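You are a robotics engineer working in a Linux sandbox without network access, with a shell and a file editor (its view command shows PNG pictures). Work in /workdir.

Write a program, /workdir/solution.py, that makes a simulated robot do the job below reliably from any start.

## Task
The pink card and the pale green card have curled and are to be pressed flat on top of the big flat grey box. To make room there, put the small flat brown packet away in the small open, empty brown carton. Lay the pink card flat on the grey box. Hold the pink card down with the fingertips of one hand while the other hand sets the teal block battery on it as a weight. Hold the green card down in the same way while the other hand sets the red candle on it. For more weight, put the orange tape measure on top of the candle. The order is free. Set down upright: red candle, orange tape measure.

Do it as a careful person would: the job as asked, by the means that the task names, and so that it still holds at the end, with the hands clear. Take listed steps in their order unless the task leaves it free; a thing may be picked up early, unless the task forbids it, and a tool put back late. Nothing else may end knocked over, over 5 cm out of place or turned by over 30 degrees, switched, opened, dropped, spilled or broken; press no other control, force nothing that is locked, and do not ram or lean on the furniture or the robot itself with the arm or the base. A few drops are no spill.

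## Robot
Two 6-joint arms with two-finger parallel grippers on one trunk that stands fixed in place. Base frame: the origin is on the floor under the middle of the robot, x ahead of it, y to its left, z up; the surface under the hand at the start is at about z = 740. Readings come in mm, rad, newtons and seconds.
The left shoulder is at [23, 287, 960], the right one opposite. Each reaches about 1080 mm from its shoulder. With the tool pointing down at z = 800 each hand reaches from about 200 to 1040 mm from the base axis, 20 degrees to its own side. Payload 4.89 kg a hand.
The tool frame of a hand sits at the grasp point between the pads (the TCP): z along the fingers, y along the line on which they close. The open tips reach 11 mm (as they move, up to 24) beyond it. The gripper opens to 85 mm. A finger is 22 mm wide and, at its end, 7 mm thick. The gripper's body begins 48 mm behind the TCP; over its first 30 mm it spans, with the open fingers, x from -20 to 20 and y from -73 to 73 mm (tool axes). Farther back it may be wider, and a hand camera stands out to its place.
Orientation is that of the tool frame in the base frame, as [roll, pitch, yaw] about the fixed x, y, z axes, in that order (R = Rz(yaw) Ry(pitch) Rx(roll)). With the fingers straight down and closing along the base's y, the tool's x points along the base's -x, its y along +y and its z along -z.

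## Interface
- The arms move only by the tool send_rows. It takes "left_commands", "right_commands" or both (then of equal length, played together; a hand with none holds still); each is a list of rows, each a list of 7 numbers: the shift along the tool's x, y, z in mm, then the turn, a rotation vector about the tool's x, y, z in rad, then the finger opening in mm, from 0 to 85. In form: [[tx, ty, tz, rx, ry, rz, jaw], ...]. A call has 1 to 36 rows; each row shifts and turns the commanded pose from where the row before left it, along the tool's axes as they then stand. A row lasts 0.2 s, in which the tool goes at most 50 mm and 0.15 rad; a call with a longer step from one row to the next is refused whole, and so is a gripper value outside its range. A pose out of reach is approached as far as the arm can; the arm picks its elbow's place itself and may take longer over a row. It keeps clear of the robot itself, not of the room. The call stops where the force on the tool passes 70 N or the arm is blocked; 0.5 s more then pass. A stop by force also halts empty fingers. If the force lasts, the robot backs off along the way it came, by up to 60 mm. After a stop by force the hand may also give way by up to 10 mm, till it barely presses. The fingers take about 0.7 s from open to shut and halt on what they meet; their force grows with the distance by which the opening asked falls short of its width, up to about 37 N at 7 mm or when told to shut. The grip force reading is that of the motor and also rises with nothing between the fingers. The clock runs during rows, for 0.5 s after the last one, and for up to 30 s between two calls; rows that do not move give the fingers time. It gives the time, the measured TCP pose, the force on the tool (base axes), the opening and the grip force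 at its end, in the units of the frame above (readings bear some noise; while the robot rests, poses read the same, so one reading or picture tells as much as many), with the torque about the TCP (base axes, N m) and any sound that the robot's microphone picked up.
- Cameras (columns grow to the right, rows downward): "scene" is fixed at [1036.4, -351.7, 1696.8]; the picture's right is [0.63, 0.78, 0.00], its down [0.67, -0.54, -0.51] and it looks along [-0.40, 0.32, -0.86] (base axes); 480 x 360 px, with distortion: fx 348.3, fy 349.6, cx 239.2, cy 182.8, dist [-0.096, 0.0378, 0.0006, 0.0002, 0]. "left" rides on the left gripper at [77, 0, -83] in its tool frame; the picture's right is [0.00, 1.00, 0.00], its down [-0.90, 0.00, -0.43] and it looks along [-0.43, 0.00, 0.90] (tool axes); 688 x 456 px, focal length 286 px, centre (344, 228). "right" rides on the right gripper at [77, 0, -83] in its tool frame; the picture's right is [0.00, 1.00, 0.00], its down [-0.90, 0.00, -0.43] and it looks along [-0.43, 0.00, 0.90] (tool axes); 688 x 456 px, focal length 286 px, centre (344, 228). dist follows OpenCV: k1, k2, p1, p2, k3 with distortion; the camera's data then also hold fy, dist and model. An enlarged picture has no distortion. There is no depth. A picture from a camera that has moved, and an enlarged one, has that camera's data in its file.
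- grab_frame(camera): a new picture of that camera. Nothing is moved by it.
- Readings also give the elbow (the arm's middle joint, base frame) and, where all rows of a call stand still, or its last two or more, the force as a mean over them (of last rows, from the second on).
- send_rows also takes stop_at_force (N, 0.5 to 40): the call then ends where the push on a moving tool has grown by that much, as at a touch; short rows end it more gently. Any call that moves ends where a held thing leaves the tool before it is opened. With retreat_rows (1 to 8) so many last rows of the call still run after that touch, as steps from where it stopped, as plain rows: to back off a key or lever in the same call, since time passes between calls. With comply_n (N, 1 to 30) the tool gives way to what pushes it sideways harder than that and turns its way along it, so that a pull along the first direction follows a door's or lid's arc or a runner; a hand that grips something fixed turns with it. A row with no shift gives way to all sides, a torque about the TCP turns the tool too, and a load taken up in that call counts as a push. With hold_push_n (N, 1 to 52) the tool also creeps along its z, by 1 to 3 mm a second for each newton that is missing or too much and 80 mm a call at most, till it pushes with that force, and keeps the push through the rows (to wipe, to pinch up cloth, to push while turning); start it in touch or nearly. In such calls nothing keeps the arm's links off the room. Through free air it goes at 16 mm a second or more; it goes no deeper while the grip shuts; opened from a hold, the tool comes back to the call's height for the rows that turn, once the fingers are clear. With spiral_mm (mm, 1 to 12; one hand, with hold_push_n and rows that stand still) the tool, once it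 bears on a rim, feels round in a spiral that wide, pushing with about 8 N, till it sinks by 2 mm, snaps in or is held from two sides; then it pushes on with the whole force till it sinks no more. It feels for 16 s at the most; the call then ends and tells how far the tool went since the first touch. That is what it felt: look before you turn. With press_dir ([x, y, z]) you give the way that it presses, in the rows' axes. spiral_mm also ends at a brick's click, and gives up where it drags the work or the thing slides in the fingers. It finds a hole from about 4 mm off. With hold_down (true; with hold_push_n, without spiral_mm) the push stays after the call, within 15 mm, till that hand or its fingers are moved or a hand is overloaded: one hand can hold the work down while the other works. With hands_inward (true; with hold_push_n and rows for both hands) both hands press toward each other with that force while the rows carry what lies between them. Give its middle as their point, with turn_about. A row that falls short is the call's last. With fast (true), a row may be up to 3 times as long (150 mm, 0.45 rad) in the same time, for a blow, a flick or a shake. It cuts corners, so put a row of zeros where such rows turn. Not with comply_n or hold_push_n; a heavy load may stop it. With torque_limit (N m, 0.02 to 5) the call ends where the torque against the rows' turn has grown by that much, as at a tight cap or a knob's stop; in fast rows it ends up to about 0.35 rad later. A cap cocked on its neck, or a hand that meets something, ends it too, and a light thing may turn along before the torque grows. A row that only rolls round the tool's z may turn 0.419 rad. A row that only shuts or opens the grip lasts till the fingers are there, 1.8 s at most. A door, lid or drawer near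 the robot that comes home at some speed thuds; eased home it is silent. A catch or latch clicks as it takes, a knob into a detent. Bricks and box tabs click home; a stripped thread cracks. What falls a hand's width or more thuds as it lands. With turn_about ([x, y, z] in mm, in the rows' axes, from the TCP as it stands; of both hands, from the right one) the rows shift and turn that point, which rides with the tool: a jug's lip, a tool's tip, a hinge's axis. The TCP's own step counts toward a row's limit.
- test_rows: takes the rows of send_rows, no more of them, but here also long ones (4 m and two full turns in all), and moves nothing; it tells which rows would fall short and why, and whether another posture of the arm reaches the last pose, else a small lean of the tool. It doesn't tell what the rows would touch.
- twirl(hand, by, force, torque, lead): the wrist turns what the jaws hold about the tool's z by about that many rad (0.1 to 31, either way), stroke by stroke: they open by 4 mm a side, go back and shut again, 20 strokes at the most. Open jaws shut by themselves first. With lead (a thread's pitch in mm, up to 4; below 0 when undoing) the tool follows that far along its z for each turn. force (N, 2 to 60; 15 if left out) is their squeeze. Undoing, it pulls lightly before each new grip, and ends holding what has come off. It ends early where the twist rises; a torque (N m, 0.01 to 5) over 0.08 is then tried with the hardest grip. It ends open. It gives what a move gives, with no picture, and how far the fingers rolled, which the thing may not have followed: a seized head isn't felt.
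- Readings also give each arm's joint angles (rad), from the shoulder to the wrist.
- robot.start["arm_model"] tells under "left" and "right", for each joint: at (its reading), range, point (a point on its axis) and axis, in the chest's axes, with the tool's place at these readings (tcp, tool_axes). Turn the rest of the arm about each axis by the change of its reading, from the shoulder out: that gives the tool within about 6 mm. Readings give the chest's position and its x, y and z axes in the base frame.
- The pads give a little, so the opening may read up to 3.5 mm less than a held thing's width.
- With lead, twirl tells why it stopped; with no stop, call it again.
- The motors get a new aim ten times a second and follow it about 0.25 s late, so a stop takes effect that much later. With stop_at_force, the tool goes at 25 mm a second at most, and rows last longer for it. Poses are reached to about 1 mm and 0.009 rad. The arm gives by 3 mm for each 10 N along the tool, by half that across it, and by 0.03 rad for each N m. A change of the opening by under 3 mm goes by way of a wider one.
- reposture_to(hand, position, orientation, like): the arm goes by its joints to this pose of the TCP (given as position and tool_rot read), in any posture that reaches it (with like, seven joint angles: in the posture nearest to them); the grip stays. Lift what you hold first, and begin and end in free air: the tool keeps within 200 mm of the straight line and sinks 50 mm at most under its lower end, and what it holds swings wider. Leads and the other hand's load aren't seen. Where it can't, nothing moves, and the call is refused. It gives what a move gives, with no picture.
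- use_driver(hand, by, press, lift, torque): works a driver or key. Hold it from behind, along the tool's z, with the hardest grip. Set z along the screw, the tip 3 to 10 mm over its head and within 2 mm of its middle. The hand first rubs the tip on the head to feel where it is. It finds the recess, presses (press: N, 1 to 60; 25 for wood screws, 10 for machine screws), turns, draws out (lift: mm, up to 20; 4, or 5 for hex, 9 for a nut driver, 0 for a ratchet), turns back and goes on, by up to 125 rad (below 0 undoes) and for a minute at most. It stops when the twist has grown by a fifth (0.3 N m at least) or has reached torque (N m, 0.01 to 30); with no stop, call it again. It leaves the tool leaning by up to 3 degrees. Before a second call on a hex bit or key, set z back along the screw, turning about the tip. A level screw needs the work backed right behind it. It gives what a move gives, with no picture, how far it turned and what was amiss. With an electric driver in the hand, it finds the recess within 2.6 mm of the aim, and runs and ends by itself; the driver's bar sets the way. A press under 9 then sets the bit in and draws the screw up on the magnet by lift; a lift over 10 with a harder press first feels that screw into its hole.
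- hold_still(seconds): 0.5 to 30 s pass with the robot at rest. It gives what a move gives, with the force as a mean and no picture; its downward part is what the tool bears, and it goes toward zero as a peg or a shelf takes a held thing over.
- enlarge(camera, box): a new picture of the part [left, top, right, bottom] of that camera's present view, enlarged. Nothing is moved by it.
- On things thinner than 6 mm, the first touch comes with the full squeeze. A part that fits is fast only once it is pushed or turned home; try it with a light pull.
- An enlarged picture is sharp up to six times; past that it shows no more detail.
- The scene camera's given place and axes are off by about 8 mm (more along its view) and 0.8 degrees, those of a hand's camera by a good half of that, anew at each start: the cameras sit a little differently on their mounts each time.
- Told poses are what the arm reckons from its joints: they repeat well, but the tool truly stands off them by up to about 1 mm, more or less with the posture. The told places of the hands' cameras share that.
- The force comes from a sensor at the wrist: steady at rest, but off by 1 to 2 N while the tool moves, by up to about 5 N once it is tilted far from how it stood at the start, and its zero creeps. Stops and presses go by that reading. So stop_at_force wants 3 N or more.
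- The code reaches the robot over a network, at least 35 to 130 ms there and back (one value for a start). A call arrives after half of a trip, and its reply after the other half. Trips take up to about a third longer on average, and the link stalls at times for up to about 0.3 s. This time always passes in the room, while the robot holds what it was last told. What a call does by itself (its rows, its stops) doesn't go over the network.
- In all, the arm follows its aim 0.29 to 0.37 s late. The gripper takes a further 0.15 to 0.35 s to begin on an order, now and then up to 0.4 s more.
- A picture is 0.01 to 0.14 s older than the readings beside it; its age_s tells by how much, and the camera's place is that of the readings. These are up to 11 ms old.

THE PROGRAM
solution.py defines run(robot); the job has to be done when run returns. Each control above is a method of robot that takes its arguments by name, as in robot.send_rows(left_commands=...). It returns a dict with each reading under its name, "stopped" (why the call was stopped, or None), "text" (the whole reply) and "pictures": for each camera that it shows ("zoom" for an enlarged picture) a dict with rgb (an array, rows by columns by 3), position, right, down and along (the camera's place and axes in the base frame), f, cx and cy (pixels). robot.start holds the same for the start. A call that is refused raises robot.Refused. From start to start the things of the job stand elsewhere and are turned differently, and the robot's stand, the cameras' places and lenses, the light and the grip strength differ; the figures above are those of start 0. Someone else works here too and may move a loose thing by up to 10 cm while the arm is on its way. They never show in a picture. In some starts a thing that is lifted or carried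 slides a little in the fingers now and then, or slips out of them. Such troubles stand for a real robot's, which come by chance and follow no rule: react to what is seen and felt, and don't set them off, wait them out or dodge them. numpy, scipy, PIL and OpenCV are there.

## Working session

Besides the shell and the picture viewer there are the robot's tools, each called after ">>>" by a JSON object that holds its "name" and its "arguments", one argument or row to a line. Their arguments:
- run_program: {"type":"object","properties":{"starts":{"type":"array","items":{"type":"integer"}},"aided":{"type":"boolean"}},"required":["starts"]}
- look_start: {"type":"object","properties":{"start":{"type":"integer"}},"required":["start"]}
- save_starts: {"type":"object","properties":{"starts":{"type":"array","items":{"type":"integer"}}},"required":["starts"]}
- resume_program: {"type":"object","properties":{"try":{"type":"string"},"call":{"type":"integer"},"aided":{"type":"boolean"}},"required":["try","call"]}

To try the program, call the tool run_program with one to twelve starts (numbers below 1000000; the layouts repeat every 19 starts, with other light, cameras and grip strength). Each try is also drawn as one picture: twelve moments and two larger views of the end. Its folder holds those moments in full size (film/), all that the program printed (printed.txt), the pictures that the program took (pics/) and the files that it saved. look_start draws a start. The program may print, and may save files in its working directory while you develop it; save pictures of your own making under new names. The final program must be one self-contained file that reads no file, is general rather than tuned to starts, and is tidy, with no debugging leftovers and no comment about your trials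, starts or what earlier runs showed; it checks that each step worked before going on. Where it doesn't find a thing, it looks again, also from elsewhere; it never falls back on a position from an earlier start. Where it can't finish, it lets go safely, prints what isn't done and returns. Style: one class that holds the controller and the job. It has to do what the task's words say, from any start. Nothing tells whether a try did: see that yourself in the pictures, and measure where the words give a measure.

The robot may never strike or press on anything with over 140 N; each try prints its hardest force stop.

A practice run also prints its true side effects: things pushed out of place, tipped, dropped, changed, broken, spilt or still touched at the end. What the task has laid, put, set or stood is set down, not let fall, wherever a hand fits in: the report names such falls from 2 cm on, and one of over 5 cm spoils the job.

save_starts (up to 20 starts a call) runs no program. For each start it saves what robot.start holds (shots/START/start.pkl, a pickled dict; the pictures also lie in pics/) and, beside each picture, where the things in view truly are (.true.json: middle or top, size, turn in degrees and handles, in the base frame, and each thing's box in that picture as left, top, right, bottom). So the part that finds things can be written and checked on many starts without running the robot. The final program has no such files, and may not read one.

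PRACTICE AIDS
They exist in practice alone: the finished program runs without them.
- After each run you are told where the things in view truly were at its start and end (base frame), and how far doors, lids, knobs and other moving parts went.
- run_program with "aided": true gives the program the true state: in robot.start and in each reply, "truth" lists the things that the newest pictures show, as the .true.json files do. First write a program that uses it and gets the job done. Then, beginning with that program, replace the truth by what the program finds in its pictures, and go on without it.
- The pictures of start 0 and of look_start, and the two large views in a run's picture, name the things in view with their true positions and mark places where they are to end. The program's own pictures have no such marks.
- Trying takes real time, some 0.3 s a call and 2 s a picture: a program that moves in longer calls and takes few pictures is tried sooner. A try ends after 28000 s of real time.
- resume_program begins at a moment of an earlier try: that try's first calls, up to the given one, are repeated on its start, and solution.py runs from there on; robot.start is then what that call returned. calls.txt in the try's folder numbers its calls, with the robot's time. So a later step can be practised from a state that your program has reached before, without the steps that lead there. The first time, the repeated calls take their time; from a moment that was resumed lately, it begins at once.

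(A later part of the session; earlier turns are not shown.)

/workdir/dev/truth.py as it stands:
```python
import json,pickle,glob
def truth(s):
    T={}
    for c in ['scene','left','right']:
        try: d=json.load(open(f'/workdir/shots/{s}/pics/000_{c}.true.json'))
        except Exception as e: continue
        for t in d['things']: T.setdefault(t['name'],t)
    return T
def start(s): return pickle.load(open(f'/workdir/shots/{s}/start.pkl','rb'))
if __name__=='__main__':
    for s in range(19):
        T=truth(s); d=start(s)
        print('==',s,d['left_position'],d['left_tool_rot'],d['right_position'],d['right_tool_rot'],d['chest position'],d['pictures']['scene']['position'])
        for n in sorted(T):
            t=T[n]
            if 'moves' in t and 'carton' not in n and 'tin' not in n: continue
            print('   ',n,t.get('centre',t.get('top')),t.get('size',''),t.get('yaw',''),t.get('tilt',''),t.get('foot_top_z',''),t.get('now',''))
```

```bash
cd /workdir && sed -n 830,1300p dev/core.py
```

```text
            goals = {}
            for hand, side in SIDE.items():
                home = np.array([300, side * SHOULDER[1], z])
                spot = np.array([x + 0.6 * (self.centre[0] - 435), side * y + 0.7 * self.centre[1], z])
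                spots = home + np.linspace(1, 0, 30)[:, None] * (spot - home)
                q = self.solve(hand, shift(*spots.T) @ pointing(side * deg(yaw), deg(tilt)))
                goals[hand] = q[np.argmax(q[:, 2] > 0.45)]
            if self.clutter is not None and not views:
                for hand, q in goals.items():
                    self.travel(hand, q)
            self.move_both(goals)
            views += self.glance()
        return views

    def survey(self):
        """Calibrates the cameras, finds everything and maps the clutter."""
        self.move_both({hand: self.solve(hand, shift(z=1250 - self.tool(hand)[2, 3]) @ self.tool(hand))
                        for hand in SIDE})
        views = self.glance()
        for view in views:
            self.balance(view["hand"], [view])
        self.centre = np.array([450.0, np.mean([self.tool(hand)[1, 3] for hand in SIDE])])
        if self.locate("pink card", views):
            self.centre = self.at["pink card"][:2, 3] + (0, 100)
        self.understand(self.look_round())

    def understand(self, views):
        for hand in SIDE:
            self.balance(hand, [view for view in views if view["hand"] == hand])
        self.calibrate(views)
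        self.at = {}
        for name in THINGS:
            self.locate(name, views)
        self.carton, score = self.find_carton(views)
        self.box, score = self.rectangle(views, BOX, BOX_TOP, self.at["green card"][:2, 3], 170, deg(np.arange(0, 180, 1.5)))
        self.build_map(self.point_cloud(views))

    # ---------------------------------------------------------------- looking again

    def glance(self):
        return [self.snap(hand) for hand in SIDE]

    def watch(self, point, hand=None, busy=None, unlike=(), distance=230.0):
        """Aims a free hand's camera at a point, from another side than the views in unlike; returns the hand.

        With busy, the postures that the other arm is about to take, that arm is left alone.
        """
        yaw, tilt, far = combinations(deg(np.arange(0, 360, 30)), deg([-45, -25, 0, 25, 45]), [1.0, 1.5])
        poses = shift(*point) @ pointing(yaw, tilt) @ shift(-50, 0, -CAMERA[2] - far * distance)
        rays = place(poses, [CAMERA])[:, 0] - point
        sight = np.full((len(rays), 5, 4), 15.0)
        sight[..., :3] = point + np.linspace(0.3, 0.9, 5)[:, None] * rays[:, None]
        rays /= norm(rays, axis=1)[:, None]
        penalty = far - rays[:, 2] + 2.0 * (np.min(self.room(sight), (0, 2)) < 0)
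        for view in unlike:
            earlier = view["pose"][:3, 3] - point
            penalty += 2 * np.exp(-norm(rays - earlier / norm(earlier), axis=1) / 0.4)
        others = None
        if busy is not None:
            others = self.balls(OTHER[hand], np.asarray(busy)).reshape(-1, 4)
            penalty += 2.0 * (ball_distance(sight, others).min(1) < 0)
        options = [(*option, eye) for eye in ([hand] if hand else SIDE) if not self.held[eye]
                   for option in self.rate(eye, poses[None], 85.0, penalty, others=others, spare=20.0)[:3]]
        for _, _, q, eye in sorted(options, key=lambda option: option[0]):
            if busy is None or self.route(eye, q[0]) is not None:
                self.jaw[eye] = 85.0
                self.travel(eye, q[0], alone=busy is not None)
                return eye
        return None

    def find(self, name):
        """Looks where a thing was last seen, then from other sides and farther off, then everywhere."""
        views = []
        for distance in (230.0, 330.0, 400.0) if name in self.at else ():
            hand = self.watch(self.at[name][:3, 3], unlike=views, distance=distance)
            views += [self.snap(hand)] if hand else self.glance()
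            if self.track(name, views):
                return
        if any(self.held.values()) or not self.locate(name, self.look_round()):
            raise RuntimeError(f"the {name} cannot be found")

    def confirm(self, name):
        """Corrects a thing's pose from where the cameras stand, or else looks for it."""
        if not self.track(name, self.glance()):
            self.find(name)

    def refit(self, pose, size, views):
        """The rim of the carton or the top of the box, measured anew; it has jumped only if that is plain."""
        yaw, middle = np.arctan2(pose[1, 0], pose[0, 0]), pose[:3, 3]
        near, fits = self.rectangle(views, size, middle[2], middle, 8, yaw + deg(np.arange(-3, 4)))
        far, best = self.rectangle(views, size, middle[2], middle, 110, yaw + deg(np.arange(-30, 31, 2)))
        if best > max(fits + 0.12, 0.55):
            return far
        return near if fits > 0.55 else pose

    def check_grasp(self, hand, views):
        """Corrects where the held thing sits between the fingers."""
        name, grasp = self.held[hand]
        tool = self.tool(hand)
        pose, scores = self.fit(name, views, tool @ inv(grasp), (6, 0, 6, 0, 0.12, 0), tool[:3, :3])
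        if max(scores, default=0) > 0.85:
            self.held[hand] = (name, inv(pose) @ tool)

    # ---------------------------------------------------------------- choosing grips and landings

    def raised_end(self):
        """Which way along the pink card its higher end lies."""
        return 1.0 if self.at["pink card"][2, 0] > 0 else -1.0

    def grips(self, name):
        """Ways to grip a thing: tool poses in its frame, the widths gripped, the length of the way in, costs."""
        size = np.array(THINGS[name]["size"], float)
        if name == "pink card":
            raised = self.raised_end()
            corner, slant, roll = combinations([-1, 1], deg(np.arange(0, 81, 5)), [-1, 1])
            tips = shift(raised * (size[0] / 2 - 12), corner * (size[1] / 2 - 11), 1.5)
            axes = pointing(np.pi / 2 * (1 + raised) + raised * corner * slant, deg(91)) @ turn(2, roll * np.pi / 2)
            return tips @ axes @ shift(z=-fingertip(0)), np.zeros(len(roll)), 40.0, 0.3 * np.abs(slant - 0.5)
        tilts = [-50, -40, -30, 30, 35, 40, 50] if name == "packet" else np.arange(-60, 61, 7.5)
        yaws = np.arange(0, 360, {"candle": 10, "packet": 180}.get(name, 90))
        yaw, tilt, higher = combinations(deg(yaws), deg(tilts), [4, 14, 22] if size[2] > 30 else [0])
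        across = (np.abs(np.cos(yaw)) > 0.5) | (name == "candle")
        width, depth = np.where(across, size[1], size[0]), min(size[2] / 2, 12)
        height = np.maximum(3 + depth * np.cos(tilt) + FINGER_HALF_WIDTH * np.abs(np.sin(tilt)) - size[2] / 2, higher)
        along = -30 * np.sign(tilt) * np.cos(yaw) * (name == "packet")
        poses = shift(along, 0, height) @ pointing(yaw, tilt) @ shift(z=depth - fingertip(width))
        return poses, width, 38 + 0.55 * size[2], 0.5 * np.abs(tilt) + 0.5 * ~across + (higher / 22) ** 2 / 2

    @staticmethod
    def opening(width):
        """How wide the fingers stand as they come to a thing or leave it."""
        return min(width + 25.0, 85.0)

    def pick_ways(self, name):
        """For each grip, the tool's poses before the thing, on it, and with it lifted."""
        grasps, _, way_in, _ = self.grips(name)
        grip = self.at[name] @ grasps
        return np.array([grip @ shift(z=-way_in), grip, shift(z=55.0) @ grip])

    def choose_pick(self, name, plan_put):
        """The hand, grip and postures that serve best both for picking a thing up and for putting it down."""
        grasps, widths, _, penalty = self.grips(name)
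        ways, options = self.pick_ways(name), []
        for hand, width in product(SIDE, np.unique(widths)):
            rated = self.rate(hand, ways, self.opening(width), np.where(widths == width, penalty, np.inf),
                              things=self.without(name), touch=not width)
            options += [(*option, hand) for option in rated]
        best, puts = (np.inf, None), {}
        for cost, option, q, hand in sorted(options, key=lambda option: option[0]):
            if cost + min(puts.values(), default=0) / 2 > best[0] - 0.3 and best[1]:
                break
            key = (hand, q[0, 4] > 0, widths[option], *inv(grasps[option])[:3, 2:].round(2).ravel())
            if key not in puts:
                puts[key] = plan_put(hand, grasps[option], widths[option], q[-1])[0]
            if cost + puts[key] < best[0]:
                best = (cost + puts[key], (hand, option, q))
        if best[1] is None:
            raise RuntimeError(f"there is no clear way to move the {name}")
        return best[1]

    @staticmethod
    def put_ways(targets, grasp, lift, way_out):
        """For each target pose of a thing, the tool's poses over it, on the way down, at it and drawn back."""
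        down = targets @ grasp
        return np.array([shift(z=lift) @ down, shift(z=lift / 2) @ down, down, down @ shift(z=-way_out)])

    def carton_ways(self, grasp):
        """The packet is too long to lie across the carton and the hand too wide for the other way: it leans."""
        yaw, slope, lean, along = combinations(deg([-90, 90]), deg([48, 53, 58]), deg(np.arange(-24, 25, 8)), [-24, 0, 24])
        targets = shift(along) @ turn(1, lean) @ turn(2, yaw) @ shift(2) @ turn(1, slope) @ turn(2, np.pi * (grasp[0, 3] > 0))
        lowest = place(targets, corners("packet"))[..., 2].min(1)
        targets = self.carton @ shift(z=WALL - CARTON[2] - lowest) @ targets
        return self.put_ways(targets, grasp, 125.0, 90.0), 2 * np.abs(slope - deg(53)) + np.abs(lean) + np.abs(along) / 200

    def card_ways(self, grasp):
        """For each free place on the box: over it, far edge down, the near edge let down, and drawn back."""
        x, y, yaw, pitch = combinations(np.arange(-90, 91, 30), np.arange(-60, 61, 30), deg(np.arange(0, 360, 15)), deg([25, 33]))
        local = shift(x, y, 0.5) @ turn(2, yaw)
        size = np.array(THINGS["pink card"]["size"])
        outline = place(local, np.c_[np.transpose(combinations(*[np.linspace(-0.5, 0.5, 5)] * 2)) * size[:2], np.zeros(25)])
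        margin = (BOX[:2] / 2 - np.abs(outline[..., :2])).min((1, 2))
        for name, pose in self.without("packet").items():
            if name != "pink card":
                margin = np.minimum(margin, box_distance(place(self.box, outline), pose, THINGS[name]["size"]).min(1))
        flat = self.box @ local @ grasp
        penalty = np.exp(-margin / 15) + 2 * (pitch - pitch.min()) + (self.box @ local)[:, 0, 3] / 600
        best = np.argsort(np.where(margin > 10, penalty, np.inf).reshape(35, -1), axis=0)[2:]
        np.put_along_axis(penalty.reshape(35, -1), best, np.inf, 0)
        up, reach = np.sign(grasp[2, 1]), place(inv(grasp), corners("pink card"))[:, 2].max()
        tilted = flat @ shift(z=reach) @ turn(0, up * pitch) @ shift(z=-reach)
        lowest = place(tilted @ inv(grasp), corners("pink card"))[..., 2].min(1)
        tilted = shift(z=BOX_TOP + 1.5 - lowest) @ tilted
        tips = flat @ shift(z=fingertip(0))
        tips[:, 2, 3] = BOX_TOP + 8
        steep = turn(0, up * deg(50)) @ shift(0, up * 10, -fingertip(20))
        clear = tips @ shift(z=-32) @ steep
        ways = np.array([shift(z=45.0) @ tilted, tilted, tips @ steep, clear, shift(z=60.0) @ clear])
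        return ways, np.where(margin > 10, penalty, np.inf)

    def stack_ways(self, name, grasp, base, along=0.0):
        """Ways to stand a thing upright on another, turned any way, this far along it from its middle."""
        high = THINGS[name]["size"][2]
        spot = self.at[base] @ shift(along, 0, (THINGS[base]["size"][2] + high) / 2)
        return self.put_ways(spot @ turn(2, deg(np.arange(0, 360, 15))), grasp, 45.0, 38 + 0.55 * high), 0.0

    def press_ways(self, card, end):
        """Ways to set the shut fingertips on one end of a card: over it, and just short of it."""
        yaw, tilt, across = combinations(deg(np.arange(0, 360, 10)), deg([-60, -50, -40, -30, 30, 40]), [-24, 0, 24])
        spot = self.at[card] @ shift(end * (THINGS[card]["size"][0] / 2 - 16), across, 0.5)
        touch = spot @ pointing(yaw, tilt) @ shift(-FINGER_HALF_WIDTH * np.sign(tilt), 0, -fingertip(0))
        return np.array([shift(z=50.0) @ touch, shift(z=6.0) @ touch]), 0.3 * np.abs(tilt) + np.abs(across) / 60

    def plan_put(self, name, ways, hand, grasp, width, after=None, others=None):
        """The best of the ways to put a thing down: its cost, option and postures."""
        poses, penalty = ways(grasp)
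        gap = self.opening(width) if width else 20.0
        rated = self.rate(hand, poses, gap, penalty, after, things=self.without(name), others=others)
        return rated[0] if rated else (np.inf, None, None)

    def plan_weighting(self, name, hand, grasp, width, after=None):
        """The best way for one hand to hold a card down and the other to set a weight on it.

        Returns the cost, the end that is held, the holding hand's option and postures, and the other's postures.
        """
        card, best = WEIGHTS[name], (np.inf,)
        for end in (-1, 1):
            poses, _ = self.stack_ways(name, grasp, card, -12.0 * end)
            puts = self.rate(hand, poses, self.opening(width), 0.0, after, things=self.without(name))
            if not puts:
                continue
            presses, penalty = self.press_ways(card, end)
            holds = self.rate(OTHER[hand], presses, 0.0, penalty, things={**self.at, name: poses[2, 0] @ inv(grasp)})
            if not holds:
                continue
            holding = self.balls(OTHER[hand], np.array([q[-1] for _, _, q in holds[:250]]), 0.0)[:, 7:-PADS]
            for cost, _, q in puts[:10]:
                working = self.balls(hand, q[[0, 2, 3]], self.opening(width))[:, 7:-PADS].reshape(-1, 4)
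                apart = ball_distance(holding, working).min(1)
                total = np.where(apart > 20, cost + np.array([hold[0] for hold in holds[:250]]) + 2 * np.exp((12 - apart) / 14), np.inf)
                if total.min() < best[0]:
                    best = (total.min(), end, *holds[total.argmin()][1:], q)
        return best

    # ---------------------------------------------------------------- handling things

    def approach(self, choose, ways, look, alone=False):
        """Goes to where the best way begins and looks, till what is seen no longer shifts that way much.

        Returns the hand, the option and its corrected poses.
        """
        for _ in range(4):
            hand, option, q = choose()
            if option is None:
                raise RuntimeError(f"the {hand} hand has no clear way to do its part")
            self.travel(hand, q[0], then=q, alone=alone)
            look(hand, q)
            poses = ways()[:, option]
            off = inv(self.tool(hand)) @ poses[0]
            if norm(off[:3, 3]) < 16 and np.trace(off[:3, :3]) > 2.95:
                self.reach(hand, poses[0], 10.0)
                return hand, option, poses
        raise RuntimeError("things do not stay where they were seen")

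    def take(self, name, plan_put, look=None):
        """Picks a thing up, unless it is in a hand already; returns that hand."""
        for hand, load in self.held.items():
            if load and load[0] == name:
                return hand

        def choose():
            hand, option, q = self.choose_pick(name, plan_put)
            self.jaw[hand] = self.opening(self.grips(name)[1][option])
            return hand, option, q

        if name not in self.at:
            self.find(name)
        hand, option, (before, grip, lifted) = self.approach(
            choose, lambda: self.pick_ways(name), look or (lambda *_: self.confirm(name)))
        width = self.grips(name)[1][option]
        stopped = self.line(hand, grip, 5.0, stop_at_force=7)
        if not stopped:
            self.set_jaw(hand, width - 15)
        if stopped or abs(self.gap(hand) - width + 1) > 5:
            self.set_jaw(hand, self.opening(width))
            self.line(hand, before)
            raise RuntimeError(f"the {name} was not gripped ({stopped or 'the fingers closed on something else'})")
        self.origin[name] = self.at.pop(name)
        self.held[hand] = (name, inv(self.origin[name]) @ self.tool(hand))
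        self.reach(hand, lifted, 12.0)
        return hand

    def touch_down(self, hand, goal, early=12.0, late=8.0):
        """Lowers the tool till it feels a surface about where the goal is; returns how high above it, or None."""
        stopped = self.line(hand, shift(z=early) @ goal, 5.0, stop_at_force=6)
        stopped = stopped or self.line(hand, shift(z=-late) @ goal, 1.5, stop_at_force=4)
        return self.tool(hand)[2, 3] - goal[2, 3] if stopped else None

    def release(self, hand, opening):
        name, grasp = self.held[hand]
        self.at[name], self.held[hand] = self.tool(hand) @ inv(grasp), None
        self.set_jaw(hand, opening)

    def set_down(self, hand, poses):
        """Lowers the held thing till it stands, lets go and draws back."""
        over, _, down, back = poses
        name = self.held[hand][0]
        height = self.touch_down(hand, down)
        if height is None or height > 22:
            self.line(hand, over)
            raise RuntimeError(f"the {name} met {'nothing' if height is None else 'something'} on its way down")
        self.release(hand, self.opening(self.gap(hand)))
        self.at[name] = down @ inv(self.tool(hand)) @ self.at[name]
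        self.reach(hand, shift(z=max(height, 0)) @ back, 12.0)

    def carry(self, hand, ways, look, others=None):
        """Brings the held thing over the best place for it; returns the poses that lead on from there."""
        name = self.held[hand][0]

        def choose():
            width = self.gap(hand) if self.jaw[hand] else 0.0
            return hand, *self.plan_put(name, ways, hand, self.held[hand][1], width, others=others)[1:]

        return self.approach(choose, lambda: ways(self.held[hand][1])[0], look, alone=others is not None)[2]

    def hold_down(self, hand, touch):
        """Presses the fingertips on what lies under them and keeps that push."""
        height = self.touch_down(hand, touch, early=8.0)
        if height is None or abs(height) > 7:
            raise RuntimeError("the fingertips did not come down on the card")
        self.send({hand: np.array([self.tool(hand)] * 6)}, hold_push_n=7, hold_down=True,
                  press_dir=(-self.tool(hand)[2, :3]).tolist())

    # ---------------------------------------------------------------- the job

    def stow_packet(self):
        def look(hand, _):
            views = [self.snap(hand)]
            self.carton = self.refit(self.carton, CARTON - WALL, views)
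            self.check_grasp(hand, views)

        hand = self.take("packet", partial(self.plan_put, "packet", self.carton_ways))
        self.set_down(hand, self.carry(hand, self.carton_ways, look))
        self.snap(hand)
        self.stowed = True

    def lay_card(self):
        name, views = "pink card", []

        def look_at_card(hand, q):
            self.watch(self.at[name][:3, 3], OTHER[hand], busy=q, unlike=views)
            views.append(self.snap(OTHER[hand]))
            if not self.track(name, views):
                self.find(name)

        def look_at_box(hand, q):
            pass

        self.find(name)
        for _ in range(2):
            hand = self.watch(self.at[name][:3, 3], unlike=views, distance=200.0)
            views += [self.snap(hand)] if hand else []
        self.track(name, views)
        hand = self.take(name, partial(self.plan_put, name, self.card_ways), look_at_card)
        self.glance()
        _, tilted, lowered, clear, away = self.carry(hand, self.card_ways, look_at_box)
        self.line(hand, tilted, 4.0, stop_at_force=4)
        self.release(hand, 20.0)
        for pose, step in ((lowered, 4.0), (clear, 4.0)):
            self.line(hand, pose, step, stop_at_force=6)
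        self.reach(hand, away)
        middle = self.at[name][:3, 3]
        self.at[name] = shift(*middle[:2], BOX_TOP + 0.5) @ turn(2, np.arctan2(*self.at[name][1::-1, 0]))
        self.find(name)

    def weight_card(self, name):
        card, plan = WEIGHTS[name], []
        hand = self.take(name, partial(self.plan_weighting, name))
        holder = OTHER[hand]

        def choose():
            plan[:] = self.plan_weighting(name, hand, self.held[hand][1], self.gap(hand))
            self.jaw[holder] = 0.0
            return (holder, *plan[2:4]) if plan[0] < np.inf else (holder, None, None)

        self.find(card)
        _, _, (over, near) = self.approach(choose, lambda: self.press_ways(card, plan[1])[0],
                                           lambda *_: self.track(card, self.glance()))
        try:
            self.hold_down(holder, shift(z=-6.0) @ near)
            self.set_down(hand, self.carry(hand, lambda grasp: self.stack_ways(name, grasp, card, -12.0 * plan[1]),
                                           lambda *_: self.check_grasp(hand, self.glance()), self.balls(holder)))
        finally:
            self.line(holder, shift(z=15.0) @ near, 8.0)
        self.weighted.add(name)
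        self.confirm(name)

    def top_candle(self):
        name = "tape measure"

        def ways(grasp):
            return self.stack_ways(name, grasp, "candle")

        def look(hand, q):
            self.watch(self.at["candle"][:3, 3] + (0, 0, 50), OTHER[hand], busy=q)
            views = self.glance()
            self.check_grasp(hand, views)
            if not self.track("candle", views):
                self.find("candle")

        hand = self.take(name, partial(self.plan_put, name, ways))
        self.set_down(hand, self.carry(hand, ways, look))
        self.confirm(name)

    def do_job(self):
        self.survey()
        for step in (self.stow_packet, self.lay_card, partial(self.weight_card, "battery"),
                     partial(self.weight_card, "candle"), self.top_candle):
            for _ in range(2):
                try:
                    step()
                    break
                except (RuntimeError, self.robot.Refused) as trouble:
                    print(trouble)
            else:
                return


def run(robot):
    CardPresser(robot).do_job()
```

```bash
cd /workdir && ls; ls dev; cat dev/tail.py dev/build.sh dev/ed.py; ls runs; ls runs/005_start1 | head -80
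```

```text
dev
pics
runs
shots
solution.py
start0
M1.pkl
M11.pkl
M13.pkl
M14.pkl
M16.pkl
M8.pkl
P11.pkl
P13.pkl
P14.pkl
P8.pkl
V11.pkl
V13.pkl
V14.pkl
V8.pkl
a.png
all.sh
b.png
best.py
build.sh
cal.py
col.py
core.py
ed.py
explore2.py
fake.py
hands0.png
hands1.png
hands2.png
hands3.png
o1.txt
o2.txt
off.py
rect.py
scenes0.png
scenes1.png
sol_v0.py
st1.py
st2.py
st3.py
st4.py
t1.py
t2.py
t3.py
tail.py
truth.py
why.py


# ---- development logging
import time as _time, pickle as _pickle, traceback as _tb
np.set_printoptions(precision=2, suppress=True, linewidth=200)
_NAMES = {'packet': 'flat packet', 'pink card': 'index card', 'green card': 'green index card', 'battery': 'teal nine volt battery', 'candle': 'red pillar candle', 'tape measure': 'orange tape measure'}
_LOG = open('log.txt', 'w')
_STATE = dict(depth=0, calls=0, truth={})


def _fmt(a):
    if isinstance(a, np.ndarray) and a.shape == (4, 4):
        return '<%s y%.0f z%s>' % (a[:3, 3].round(1).tolist(), np.degrees(np.arctan2(a[1, 0], a[0, 0])), a[:3, 2].round(2).tolist())
    if isinstance(a, np.ndarray): return str(a) if a.size <= 6 else 'A'
    if isinstance(a, (float, np.floating)): return '%.2f' % a
    if isinstance(a, (list, tuple)): return '[' + ','.join(_fmt(x) for x in a[:8]) + ']' if not (a and isinstance(a[0], dict)) else '%dv' % len(a)
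    if isinstance(a, dict) or callable(a): return '.'
    return str(a)


def _log(c, *a):
    print('%6.1f #%-3d %s%s' % (c.reading['time'], _STATE['calls'], ' ' * _STATE['depth'], ' '.join(map(str, a))), file=_LOG, flush=True)


def _wrap(name, after=None, quiet=False):
    inner = getattr(CardPresser, name)

    def outer(c, *a, **k):
        if not quiet: _log(c, name, *[_fmt(x) for x in a])
        _STATE['depth'] += 1
        try: r = inner(c, *a, **k)
        except Exception as ex:
            if not getattr(ex, 'told', 0): _log(c, '!!', name, repr(ex), '' if isinstance(ex, RuntimeError) else _tb.format_exc()); ex.told = 1
            raise
        finally: _STATE['depth'] -= 1
        if after: _log(c, '=' + name, after(c, a, r))
        return r
    setattr(CardPresser, name, outer)


def _true(n):
    t = _STATE['truth'].get(_NAMES.get(n))
    return ' TRUE %s y%s t%s' % (t.get('centre'), t.get('yaw'), t.get('tilt')) if t else ''


def _hand(c, h): return '%s %s gap %.1f F%s' % (h, _fmt(c.tool(h)), c.gap(h), c.reading[h + '_force'])


def _dump(c, a, r):
    _pickle.dump({k: v for k, v in c.__dict__.items() if k not in ('robot', 'reading', 'clutter')} | dict(heights=(c.clutter == 0).sum(2).astype(np.uint8)), open('state%d.pkl' % _STATE['calls'], 'wb'))
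    return ' '.join(n + _fmt(p) for n, p in c.at.items()) + ' box' + _fmt(c.box) + ' carton' + _fmt(c.carton)


for _n in ('stow_packet', 'lay_card', 'weight_card', 'top_candle', 'take', 'carry', 'find', 'make_way', 'look_round', 'park', 'slide', 'inspect'):
    if hasattr(CardPresser, _n): _wrap(_n)
_wrap('survey', _dump)
_wrap('travel', lambda c, a, r: _hand(c, a[0]) + ' q%s' % c.joints(a[0]), True)
_wrap('watch', lambda c, a, r: r, True)
_wrap('track', lambda c, a, r: '%s %s %s' % (a[0], r, _fmt(c.at.get(a[0]))) + _true(a[0]) + ' ' + _STATE.get('scores', ''), True)
_wrap('check_grasp', lambda c, a, r: _fmt(c.tool(a[0]) @ inv(c.held[a[0]][1])) + _true(c.held[a[0]][0]) + ' ' + _STATE.get('scores', ''), True)
_wrap('refit', lambda c, a, r: _fmt(r), True)
_wrap('set_jaw', lambda c, a, r: '%s ' % _fmt(a[1]) + _hand(c, a[0]), True)
_wrap('touch_down', lambda c, a, r: _fmt(r) + ' ' + _hand(c, a[0]), True)
_wrap('hold_down', lambda c, a, r: _hand(c, a[0]), True)
_fit = CardPresser.fit


def _fit2(c, *a, **k):
    r = _fit(c, *a, **k); _STATE['scores'] = _fmt(r[1]); return r


CardPresser.fit = _fit2


class _Spy:
    def __init__(s, robot): s.r = robot; s.start = robot.start; s.Refused = robot.Refused

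    def __getattr__(s, name):
        def call(**k):
            _STATE['calls'] += 1
            r = getattr(s.r, name)(**k)
            t = r.get('truth') or []
            for x in (t['things'] if isinstance(t, dict) else t): _STATE['truth'][x['name']] = x
            if r.get('stopped') or 'sound' in r.get('text', '').lower() or 'thud' in r.get('text', ''): _log(s.c, '  stop:', r.get('stopped'), '|', [l for l in r['text'].split('\n') if 'sound' in l.lower() or 'thud' in l])
            if name != 'grab_frame': print(_STATE['calls'], name, {a: b for a, b in k.items() if 'commands' not in a}, r['text'].replace('\n', ' '), file=_TEXT, flush=True)
            return r
        return call


_TEXT = open('texts.txt', 'w')


def run(robot):
    spy = _Spy(robot); spy.c = c = CardPresser(spy)
    try: c.do_job()
    except Exception: print(_tb.format_exc())
    _log(c, 'end cpu', _time.process_time())
cd /workdir/dev; if [ "$1" = final ]; then cp core.py ../solution.py; else cat core.py tail.py > ../solution.py; fi
class Ed:
    def __init__(s,p='/workdir/dev/core.py'): s.p=p; s.s=open(p).read()
    def rep(s,a,b):
        assert s.s.count(a)==1,(a,s.s.count(a)); s.s=s.s.replace(a,b)
    def between(s,a,b,new):
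        assert s.s.count(a)==1,(a,s.s.count(a)); i=s.s.index(a); j=s.s.index(b,i+1); s.s=s.s[:i]+new+s.s[j:]
    def method(s,name,new):
        import re
        m=re.search(r'(    @staticmethod\n)?    def %s\(.*?\n\n(?=    (def |@|# ---)|\ndef run)'%name,s.s,re.S); s.s=s.s[:m.start()]+new.strip('\n')+('\n\n' if new.strip() else '')+s.s[m.end():]
    def save(s): open(s.p,'w').write(s.s); compile(s.s,s.p,'exec')
002_start0
003_start11
003_start13
003_start14
003_start8
004_start1
004_start13
004_start16
005_start0
005_start1
005_start9
calls.txt
film
film.png
log.txt
pics
printed.txt
solution.py
state33.pkl
texts.txt
```

```bash
cd /workdir && cat dev/off.py dev/fake.py dev/all.sh dev/why.py dev/best.py
```

```text
import sys,time,glob,json,pickle; sys.path[:0]=['/workdir','/workdir/dev']
import numpy as np,cv2
import core as S
from core import *
from truth import truth,start
np.set_printoptions(precision=2,suppress=True,linewidth=200)
NAMES={'packet':'flat packet','pink card':'index card','green card':'green index card','battery':'teal nine volt battery','candle':'red pillar candle','tape measure':'orange tape measure'}
def load(p):
    d=json.load(open(p+'.json')); d={k:np.array(v) if isinstance(v,list) else v for k,v in d.items()}
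    d['rgb']=cv2.imread(p+'.png')[:,:,::-1].copy(); return d
class R0:
    def __init__(s,n): s.start=start(n%19)
CAM=np.eye(4); CAM[:3]=np.array([[0,1,0],[-.9026,0,-.4306],[-.4306,0,.9026],[77.6,.4,-83]]).T
def set_tool(c,h,T,gap=85):
    c.reading[h+'_position']=T[:3,3].copy(); c.reading[h+'_tool_rot']=Rotation.from_matrix(T[:3,:3]).as_euler('xyz')
    q=c.solve(h,T); q=q if np.isfinite(q).all() else c.solve(h,T,-1)
    c.reading[h+'_joint angles']=np.insert(q,2,0); c.reading[h+'_finger_gap']=gap
def toolof(p):
    T=np.eye(4); T[:3]=np.stack([p[k] for k in ('right','down','along','position')],1); return T@inv(CAM)
def files(d): return [f[:-4] for f in sorted(glob.glob(d+'/pics/*.png')) if 'scene' not in f and 'zoom' not in f]
def survey_views(c,d,first=2):
    F=files(d)[first:first+20]; V=[]
    for a in range(0,20,2):
        P={f.split('_')[-1]:load(f) for f in F[a:a+2]}
        for h,p in P.items(): set_tool(c,h,toolof(p))
        V+=[c.as_view(h,p) for h,p in P.items()]
    return V
def true_poses(s):
    T=truth(s%19); out={}
    for n,m in NAMES.items():
        t=T[m]; out[n]=shift(*t['centre'])@turn(2,deg(t['yaw']+(90 if n=='tape measure' else 0)))
    out['pink card']=out['pink card']@turn(1,deg(7)); out['green card'][2,3]=830.5; out['battery'][2,3]=748.5
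    t=T['box of napkin rings']; out['box']=shift(*t['centre'][:2],830)@turn(2,deg(t['yaw']))
    p=out['pink card'][:3,3]; out['carton']=shift(p[0]+125,p[1]-260,840)@turn(2,np.pi/2)
    return out
def err(P,Q,sym=180):
    a=np.degrees(np.arctan2(P[1,0],P[0,0])-np.arctan2(Q[1,0],Q[0,0]))
    return '%s %.0f'%((P[:3,3]-Q[:3,3]).round(0).astype(int).tolist(),(a+90)%180-90)
def report(c,s):
    T=true_poses(s); A=dict(c.at,box=c.box,carton=c.carton)
    print(s,' | '.join(n[:5]+' '+(err(A[n],T[n]) if A.get(n) is not None else 'MISSING') for n in T), 'tilt',A['pink card'][:3,2] if 'pink card' in A else '')
from off import *
import traceback
def room_points(src=16):
    M=pickle.load(open(f'/workdir/dev/M{src}.pkl','rb')); P=M['P']; P=P[P[:,2]>780]
    K=[(M['box']@shift(z=-45),BOX,26),(M['box'],(270,230,50),20)]+[(p,THINGS[n]['size'],26) for n,p in M['at'].items() if n!='pink card']
    for p,z,m in K: P=P[box_distance(P,p,z)>m]
    return P-true_poses(src)['pink card'][:3,3]*(1,1,0)
ROOM=None
class Fake:
    class Refused(Exception): pass
    def __init__(s,n):
        s.start=start(n%19); s.q={h:np.delete(s.start[h+'_joint angles'],2) for h in SIDE}; s.jaw={h:85. for h in SIDE}; s.t=0; s.c=None
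        s.log=[]; s.worst=(999,); s.arms=(999,)
        cx,cy=true_poses(n)['pink card'][:2,3]
        s.obs=[(n_,shift(cx+x,cy+y,740+z[2]/2)@turn(2,deg(a)),z) for n_,x,y,z,a in [('tower',192,-512,(180,416,377),-89),('monitor',535,-145,(385,60,380),-87),('sewing',166,696,(400,126,305),-86),('tin',16,0,(88,88,103),0)]]
    def reply(s,stopped=None):
        r={'stopped':stopped}
        for h in SIDE:
            T=CardPresser.links(h,s.q[h])[-1]; r[h+'_position']=T[:3,3]; r[h+'_tool_rot']=Rotation.from_matrix(T[:3,:3]).as_euler('xyz')
            r[h+'_joint angles']=np.insert(s.q[h],2,0); r[h+'_finger_gap']=s.gap(h)
        return r
    def gap(s,h):
        j=s.jaw[h]
        return j+14.5 if round(j) in (45,11,21,30) else j
    def check(s):
        B={h:s.c.balls(h,s.q[h],s.gap(h))[7:] for h in SIDE}
        for h in SIDE:
            for n,p,z in s.obs:
                d=(box_distance(B[h][:,:3],p,z)-B[h][:,3])
                if n=='tin': d=d+10
                b=B[h][d.argmin()]; s.worst=min(s.worst,(round(d.min()),n,h,int(d.argmin())+7,round(s.t))+((b[:3].round().tolist(),round(float(s.c.room(b[None])[0][0])) if s.c.clutter is not None else 0,[f.name for f in traceback.extract_stack()[3:-3]][-4:]) if d.min()<8 else ()))
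        d=ball_distance(B['left'],B['right']).min()
        if d<s.arms[0]: s.arms=(round(d),round(s.t),[f.name for f in traceback.extract_stack()[3:-4]][-4:] if d<8 else '')
    def send_rows(s,left_commands=None,right_commands=None,**o):
        for h,R in (('left',left_commands),('right',right_commands)):
            if R is None: continue
            T=CardPresser.links(h,s.q[h])[-1]; assert len(R)<=36
            for r in R:
                r=np.array(r); assert norm(r[:3])<=50 and norm(r[3:6])<=.15,r
                T=T@screw(r[:6]); s.jaw[h]=r[6]
                Q=np.array([CardPresser.solve(h,T,f) for f in (1,-1)]); d=np.nan_to_num(np.abs(Q-s.q[h]).max(1),nan=99)
                if d.min()>.5: print('  JUMP',h,d,s.q[h]); return s.reply('short')
                s.q[h]=Q[d.argmin()]; s.t+=max(.2,norm(r[:3])/25 if 'stop_at_force' in o else 0); s.check()
        s.t+=.6; return s.reply()
    def reposture_to(s,hand,position,orientation,like):
        s.q[hand]=np.delete(like,2); s.t+=2; s.log.append('REPOSTURE'); return s.reply()
class Dry(CardPresser):
    def survey(s):
        global ROOM
        if ROOM is None: ROOM=room_points(int(__import__("os").environ.get("SRC",16)))
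        s.robot.c=s
        T=true_poses(s.n); s.box=T.pop('box'); s.carton=T.pop('carton'); s.at=T; s.centre=T['pink card'][:2,3]+(0,100)
        P=ROOM+T['pink card'][:3,3]*(1,1,0); cells=(P-MAP_ORIGIN)/MAP_CELL
        s.snap=lambda h:{'pose':s.tool(h)@CAM}
        s.look_round()
        s.build_map(P[((cells>(1,1,5))&(cells<np.subtract(MAP_SHAPE,(1,1,8)))).all(1)])
    def track(s,name,views): return True
    def refit(s,pose,*a): return pose
    def check_grasp(s,*a): pass
    def touch_down(s,hand,goal,**k): s.line(hand,goal,4,stop_at_force=4); return 0.
    def approach(s,choose,ways,look,alone=False):
        def ch():
            r=choose()
            if r[1] is not None:
                T=s.links(r[0],r[2][1])[-1]; z=T[:3,2]
                s.robot.log.append('%s(t%.0f y%.0f%s%s)'%(r[0][0].upper(),np.degrees(np.arccos(min(1,-z[2]))),np.degrees(np.arctan2(z[1],z[0])) if z[2]>-.999 else 0,' F' if r[2][0,4]<0 else '',' cu' if T[2,0]>.1 else ''))
            return r
        return super().approach(ch,ways,look,alone)
def go(n,cls=Dry):
    r=Fake(n); c=cls(r); c.n=n; t=time.time()
    try: c.do_job()
    except Exception: traceback.print_exc()
    print(n,'cpu %.0f rt %.0f'%(time.time()-t,r.t),r.worst,r.arms,' '.join(r.log),flush=True)
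    return c
if __name__=='__main__':
    for n in sys.argv[1:]: go(int(n))
cd /workdir/dev; export OMP_NUM_THREADS=1
(python3 fake.py 0 1 2 3 4 5 6 7 8 9 > o1.txt 2>&1 & SRC=11 python3 fake.py 10 11 12 13 14 15 16 17 18 > o2.txt 2>&1; wait; cat o1.txt o2.txt)
from fake import *
def why(c,hand,pose,gap,things=None,touch=False):
    out=[]
    for f in (1,-1):
        q=c.solve(hand,pose,f)
        if not np.isfinite(q).all(): out.append('unreach'); continue
        low,high=c.limits[hand].T
        b=c.balls(hand,q,gap); m=b[7:-PADS if touch else None]; cl,kn=c.room(m,things)
        size=np.clip(m[:,3],4,45); t1=(2+size/5-cl)/(6+size/3); t2=(size/4-2.5-kn)/(.6+size/4)
        out.append('q%s slack %.2f risk %.2f clutter#%d %.0f known#%d %.0f'%(q,np.minimum(q-low,high-q).min(),c.risk(hand,q[None],gap,things,touch=touch)[0],t1.argmax()+7-ARM,cl[t1.argmax()],t2.argmax()+7-ARM,kn[t2.argmax()]))
    return ' | '.join(out)
def setup(n):
    r=Fake(n); c=Dry(r); c.n=n; c.survey(); return c
from why import *
import fake
def best(c,name,hands=SIDE,top=2):
    G,W,_,pen=c.grips(name); ways=c.pick_ways(name)
    for h in hands:
      for f in (1,-1):
        q=c.solve(h,ways,f); low,high=c.limits[h].T
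        ok=np.flatnonzero(np.isfinite(q).all((0,2))&(np.minimum(q-low,high-q).min((0,2))>0.05))
        if not len(ok): continue
        r=np.array([c.risk(h,s[ok],85,c.without(name)) for s in q])
        for j in np.argsort(r.max(0))[:top]:
            i=ok[j]; k=r[:,j].argmax(); z=ways[1,i][:3,2]
            print(c.n,h,f,'t%.0f y%.0f'%(np.degrees(np.arccos(min(1,-z[2]))),np.degrees(np.arctan2(z[1],z[0]))),'cu' if ways[1,i][2,0]>0 else '  ',k,why(c,h,ways[k,i],85,c.without(name)).split('|')[f<0])
if __name__=='__main__':
  for n,name,src in ((5,'tape measure',16),(8,'candle',8),(11,'candle',11)):
    fake.ROOM=room_points(src)
    c=setup(n); c.at.pop('packet'); best(c,name)
```

```bash
cd /workdir && cat runs/005_start1/log.txt | cut -c1-420; cat runs/005_start1/printed.txt; echo; cat runs/005_start9/log.txt | cut -c1-260
```

```text
   0.0 #0   survey
   1.9 #3    look_round
  24.2 #33  =survey packet<[622.3, -88.9, 839.0] y3 z[0.0, 0.0, 1.0]> pink card<[385.0, -149.7, 855.6] y0 z[0.09, -0.02, 1.0]> green card<[686.3, 35.0, 830.5] y3 z[0.0, 0.0, 1.0]> battery<[371.0, 322.1, 748.5] y4 z[0.0, 0.0, 1.0]> candle<[400.5, 19.5, 775.0] y0 z[0.0, 0.0, 1.0]> tape measure<[643.1, -327.2, 774.0] y47 z[0.0, 0.0, 1.0]> box<[619.6, -30.5, 830.0] y93 z[0.0, 0.0, 1.0]> carton<[506.0, -412.0, 840.0] y90 
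  24.2 #33  stow_packet
  24.2 #33   take packet .
  24.2 #33    !! take RuntimeError('there is no clear way to move the packet') 
  24.2 #33  stow_packet
  24.2 #33   take packet .
  24.2 #33    !! take RuntimeError('there is no clear way to move the packet') 
  24.2 #33  end cpu 20.834252876
there is no clear way to move the packet
there is no clear way to move the packet

   0.0 #0   survey
   1.5 #3    look_round
  20.5 #33  =survey packet<[691.8, 24.5, 839.0] y89 z[0.0, 0.0, 1.0]> pink card<[484.7, -152.1, 856.2] y-0 z[0.07, -0.08, 0.99]> green card<[812.8, -46.1, 830.5] y90 z[0.0, 0.0, 1.0]> battery<[468.7, 309.8, 748.5] y-91 z[0.0, 0.0, 1.0]> candle<[528.4, 45.7, 77
  20.5 #33  stow_packet
  20.5 #33   take packet .
  45.0 #34    =travel right <[690.3, -42.3, 891.7] y89 z[0.01, 0.64, -0.77]> gap 85.0 F[0.5, -1.5, 0.6] q[0.14 0.62 1.62 2.36 0.88 1.76]
  45.0 #36    =track packet True <[692.1, 25.6, 839.0] y90 z[0.0, 0.0, 1.0]> TRUE [693.0, 25.0, 839.0] y-91.0 t0 [0.84,0.95]
  50.3 #39    =set_jaw 45.00 right <[691.8, -11.2, 855.5] y90 z[0.01, 0.64, -0.77]> gap 60.1 F[1.2, -1.0, 0.3]
  52.0 #40   carry right . .
  55.8 #41    =travel right <[604.8, -389.8, 956.0] y0 z[-0.23, -0.01, -0.97]> gap 60.1 F[0.5, 0.3, 0.2] q[-0.17  0.3   1.67  1.75  1.61  2.97]
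  55.8 #42    =refit <[608.0, -408.0, 840.0] y90 z[0.0, 0.0, 1.0]>
  55.8 #42    =check_grasp <[613.8, -390.0, 916.7] y-0 z[0.8, 0.0, 0.6]> TRUE [614.0, -390.0, 916.0] y179.0 t53 [0.27]
  62.2 #45      stop: stopped in row 10 (right hand): the force on the tool changed by as much as was asked; the commanded pose now lies on the row's line, as far along as the tool got | []
  64.8 #45   =touch_down 0.35 right <[600.9, -384.5, 831.0] y0 z[-0.23, -0.0, -0.97]> gap 60.1 F[0.6, 0.3, 1.2]
  66.3 #46   =set_jaw 85.00 right <[600.9, -384.5, 831.0] y0 z[-0.23, -0.0, -0.97]> gap 85.0 F[0.4, 0.2, 1.2]
  68.6 #48  lay_card
  68.6 #48   find pink card
  71.3 #49     =travel right <[460.3, -195.4, 1003.3] y60 z[0.0, -0.0, -1.0]> gap 85.0 F[0.2, 0.0, 0.7] q[ 0.22 -0.07  2.    1.93  1.57  2.32]
  71.3 #49    =watch right
  71.3 #50    =track pink card True <[483.9, -148.6, 858.2] y0 z[0.05, 0.02, 1.0]> TRUE [485.0, -150.0, 852.0] y0.0 t7 [0.99]
  72.3 #51    =travel right <[459.0, -191.6, 974.9] y60 z[-0.0, -0.0, -1.0]> gap 85.0 F[0.1, 0.0, 0.4] q[ 0.23 -0.03  2.04  2.01  1.57  2.32]
  72.3 #51   =watch right
  77.8 #53    =travel right <[480.1, -150.4, 986.3] y-150 z[0.37, 0.21, -0.91]> gap 85.0 F[0.2, -0.8, 0.2] q[ 0.24 -0.1   2.27  2.59  1.45 -0.26]
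  77.8 #53   =watch right
  77.8 #54   =track pink card True <[484.7, -150.9, 854.3] y1 z[0.09, -0.03, 1.0]> TRUE [485.0, -150.0, 852.0] y0.0 t7 [0.95,0.97]
  77.8 #54   take pink card . .
  83.8 #55    =travel right <[423.0, -241.7, 856.9] y171 z[0.16, 0.99, 0.04]> gap 25.5 F[1.2, -1.8, 0.1] q[-0.6   0.53  2.37  1.23  0.44 -1.55]
  88.7 #56     =travel left <[544.9, -116.7, 993.5] y30 z[-0.61, -0.35, -0.7]> gap 85.0 F[0.5, -0.5, -1.3] q[ 0.45  0.76  0.96  1.19  0.95 -2.35]
  88.7 #56    =watch left
  88.7 #57    =track pink card True <[485.2, -148.7, 852.3] y1 z[0.1, 0.02, 0.99]> TRUE [485.0, -150.0, 852.0] y0.0 t7 [0.95,0.93,0.97]
  93.5 #60    =set_jaw -15.00 right <[430.9, -199.9, 859.6] y171 z[0.16, 0.99, -0.02]> gap 2.3 F[1.4, -1.7, -0.2]
  95.2 #63   carry right . .
  95.2 #63     make_way left A
 104.4 #65    =travel right <[713.0, -12.5, 922.3] y-144 z[-0.53, 0.74, -0.41]> gap 2.3 F[1.9, -0.6, 0.9] q[ 0.12  0.99  0.84  1.01  0.64 -0.93]
 110.0 #68   =set_jaw 20.00 right <[714.0, -13.3, 876.7] y-145 z[-0.53, 0.75, -0.4]> gap 20.0 F[1.7, -0.8, 0.8]
 115.7 #71   find pink card
 115.7 #71      make_way right [[ 0.38  0.59  1.22  1.81  1.57 -2.24]]
 123.6 #73     =travel left <[676.8, 32.0, 976.7] y30 z[-0.0, 0.0, -1.0]> gap 85.0 F[0.1, -0.1, 0.6] q[ 0.38  0.59  1.23  1.81  1.57 -2.24]
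 123.6 #73    =watch left
 123.6 #74    =track pink card True <[715.8, 58.2, 830.5] y38 z[0.0, 0.0, 1.0]> TRUE [716.0, 56.0, 831.0] y38.0 t0 [0.96]
 123.6 #74  weight_card battery
 123.6 #74   take battery .
 128.2 #75    =travel left <[468.3, 317.5, 814.2] y89 z[-0.0, -0.14, -0.99]> gap 51.2 F[0.7, 0.6, 0.7] q[-0.16  0.17  2.37  2.51  1.44 -1.75]
 128.2 #77    =track battery True <[468.4, 311.1, 748.5] y-90 z[0.0, 0.0, 1.0]> TRUE [470.0, 310.0, 748.0] y-90.0 t0 [0.96]
 133.5 #80    =set_jaw 11.00 left <[468.7, 313.0, 768.2] y90 z[0.0, -0.13, -0.99]> gap 26.0 F[0.8, 0.8, 1.0]
 135.2 #81   find pink card
 139.3 #82     =travel right <[738.6, 15.2, 976.9] y120 z[0.0, -0.0, -1.0]> gap 85.0 F[0.1, -0.2, 0.1] q[0.41 0.8  0.87 1.67 1.58 1.45]
 139.3 #82    =watch right
 139.3 #83    =track pink card True <[715.2, 57.6, 830.5] y38 z[0.0, 0.0, 1.0]> TRUE [716.0, 56.0, 831.0] y38.0 t0 [0.94]
 143.4 #84   =travel right <[675.4, 26.9, 908.5] y-152 z[0.44, 0.24, -0.86]> gap 0.0 F[-0.1, 0.0, 0.1] q[ 0.44  0.58  1.67  2.78  1.54 -0.04]
 143.4 #86   =track pink card True <[715.5, 56.0, 830.5] y38 z[0.0, 0.0, 1.0]> TRUE [716.0, 56.0, 831.0] y38.0 t0 [0.94]
 147.0 #89       stop: stopped in row 9 (right hand): the force on the tool changed by as much as was asked; the commanded pose now lies on the row's line, as far along as the tool got | []
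 149.3 #89    =touch_down 1.02 right <[676.4, 25.8, 858.6] y-152 z[0.44, 0.23, -0.87]> gap 0.0 F[-0.6, -0.4, 0.9]
 151.2 #90   =hold_down right <[676.4, 25.8, 858.1] y-152 z[0.44, 0.24, -0.87]> gap 0.0 F[-0.7, -1.0, 6.1]
 151.2 #90   carry left . . A
 155.8 #91    =travel left <[726.8, 64.0, 905.0] y38 z[-0.1, -0.08, -0.99]> gap 26.0 F[0.2, 0.4, 0.4] q[ 0.28  0.73  1.16  1.82  1.46 -2.2 ]
 155.8 #93    =check_grasp <[725.0, 63.1, 885.3] y-142 z[0.0, -0.0, 1.0]> TRUE [725.0, 62.0, 885.0] y-142.0 t0 []
 158.9 #96      stop: stopped in row 11 (left hand): the force on the tool changed by as much as was asked; the commanded pose now lies on the row's line, as far along as the tool got | []
 161.8 #96   =touch_down 0.80 left <[726.0, 65.1, 860.0] y38 z[-0.1, -0.09, -0.99]> gap 26.0 F[0.6, -0.2, 0.5]
 163.3 #97   =set_jaw 51.00 left <[725.9, 65.1, 860.2] y38 z[-0.1, -0.09, -0.99]> gap 50.7 F[0.4, -0.1, 0.5]
 166.1 #101  =track battery True <[723.5, 65.3, 839.3] y-142 z[-0.0, 0.0, 1.0]> TRUE [724.0, 63.0, 841.0] y-142.0 t0 [0.82]
 166.1 #101 weight_card candle
 166.1 #101  take candle .
 166.1 #101    make_way right A
 175.6 #103   =travel left <[548.0, 35.4, 860.0] y150 z[-0.22, 0.13, -0.97]> gap 85.0 F[-0.1, -1.0, -1.1] q[ 0.46  0.58  1.51  1.83  1.59 -0.06]
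 175.6 #105   =track candle True <[528.1, 45.4, 775.0] y0 z[0.0, 0.0, 1.0]> TRUE [530.0, 45.0, 775.0] y2.0 t0 [0.93]
 182.0 #108   =set_jaw 45.00 left <[529.2, 46.0, 784.9] y150 z[-0.23, 0.13, -0.96]> gap 59.5 F[0.4, -1.2, 0.2]
 183.7 #109  find green card
 187.5 #110    =travel right <[786.0, -88.9, 975.7] y60 z[-0.0, -0.01, -1.0]> gap 85.0 F[0.2, 0.6, -0.1] q[0.26 0.78 0.91 1.68 1.58 2.35]
 187.5 #110   =watch right
 187.5 #111   =track green card True <[813.9, -45.0, 830.5] y90 z[0.0, 0.0, 1.0]> TRUE [814.0, -46.0, 830.0] y-91.0 t90 [0.96]
 194.5 #112  =travel right <[812.7, -99.6, 907.5] y-101 z[0.12, 0.63, -0.77]> gap 0.0 F[0.2, -0.7, -0.5] q[ 0.04  0.76  1.33  2.28  0.9  -1.27]
 194.5 #114  =track green card True <[814.9, -46.1, 830.5] y89 z[0.0, 0.0, 1.0]> TRUE [814.0, -46.0, 830.0] y-91.0 t90 [0.97]
 198.1 #117      stop: stopped in row 10 (right hand): the force on the tool changed by as much as was asked; the commanded pose now lies on the row's line, as far along as the tool got | []
 200.6 #117   =touch_down -0.32 right <[813.5, -100.5, 856.4] y-101 z[0.12, 0.63, -0.77]> gap 0.0 F[0.4, -0.9, 0.8]
 202.5 #118  =hold_down right <[813.5, -101.0, 855.7] y-101 z[0.12, 0.64, -0.76]> gap 0.0 F[-0.3, -1.2, 6.4]
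 202.5 #118  carry left . . A
 207.9 #119   =travel left <[813.8, -34.0, 920.3] y-76 z[0.07, -0.26, -0.96]> gap 59.5 F[1.0, 0.5, -2.3] q[0.33 0.93 0.83 1.91 1.34 2.16]
 207.9 #121   =check_grasp <[814.5, -32.6, 908.2] y134 z[0.01, -0.04, 1.0]> TRUE [814.0, -33.0, 911.0] y136.0 t0 [0.99]
 211.2 #124     stop: stopped in row 12 (left hand): the force on the tool changed by as much as was asked; the commanded pose now lies on the row's line, as far along as the tool got | []
 214.2 #124  =touch_down -1.50 left <[814.0, -35.1, 876.6] y-76 z[0.08, -0.3, -0.95]> gap 59.5 F[1.0, 0.5, 0.2]
 215.7 #125  =set_jaw 84.50 left <[813.9, -35.1, 876.8] y-76 z[0.08, -0.3, -0.95]> gap 84.8 F[0.5, 0.7, -0.1]
 219.1 #129  =track candle True <[815.0, -35.3, 865.8] y134 z[-0.0, 0.0, 1.0]> TRUE [814.0, -36.0, 866.0] y136.0 t0 [0.93]
 219.1 #129 top_candle
 219.1 #129  take tape measure .
 222.9 #130   =travel right <[824.9, -299.9, 864.8] y177 z[-0.0, -0.0, -1.0]> gap 61.1 F[0.1, 0.1, 0.3] q[-0.02  0.79  1.18  1.97  1.57  0.04]
 222.9 #132   =track tape measure True <[823.5, -298.0, 774.0] y-13 z[0.0, 0.0, 1.0]> TRUE [822.0, -297.0, 774.0] y72.0 t0 [0.86]
 229.7 #135   =set_jaw 21.00 right <[823.2, -297.4, 789.5] y167 z[-0.0, 0.0, -1.0]> gap 35.9 F[0.0, -0.6, 0.7]
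 231.4 #136  carry right . .
 231.4 #136    make_way left A
 238.6 #138   =travel right <[814.4, -35.4, 995.6] y180 z[-0.0, 0.01, -1.0]> gap 35.9 F[-0.4, 0.2, -1.5] q[0.31 0.95 0.55 1.5  1.57 0.32]
 241.8 #139    =travel left <[704.2, 155.7, 1065.3] y-60 z[0.35, -0.61, -0.71]> gap 84.8 F[1.0, 1.4, 0.8] q[-0.03  0.27  1.76  2.47  0.9   2.21]
 241.8 #139   =watch left
 241.8 #141   =check_grasp <[815.1, -36.4, 980.0] y-0 z[0.06, -0.0, 1.0]> TRUE [813.0, -36.0, 980.0] y90.0 t0 [0.97]
 241.8 #141   =track candle True <[814.1, -36.4, 865.8] y134 z[-0.0, 0.0, 1.0]> TRUE [814.0, -36.0, 866.0] y136.0 t0 [0.92,0.74]
 245.0 #144     stop: stopped in row 11 (right hand): the force on the tool changed by as much as was asked; the commanded pose now lies on the row's line, as far along as the tool got | []
 247.8 #144  =touch_down 1.67 right <[812.6, -35.8, 952.2] y180 z[0.07, 0.0, -1.0]> gap 35.9 F[0.4, 0.0, -1.0]
 249.1 #145  =set_jaw 60.90 right <[812.6, -35.7, 952.2] y180 z[0.07, 0.0, -1.0]> gap 61.1 F[0.4, -0.3, 0.2]
 251.2 #148  =track tape measure True <[814.6, -36.2, 934.8] y-0 z[-0.0, 0.0, 1.0]> TRUE [815.0, -36.0, 935.0] y89.0 t0 [0.88,0.91]
 251.2 #148 end cpu 27.228033642
```

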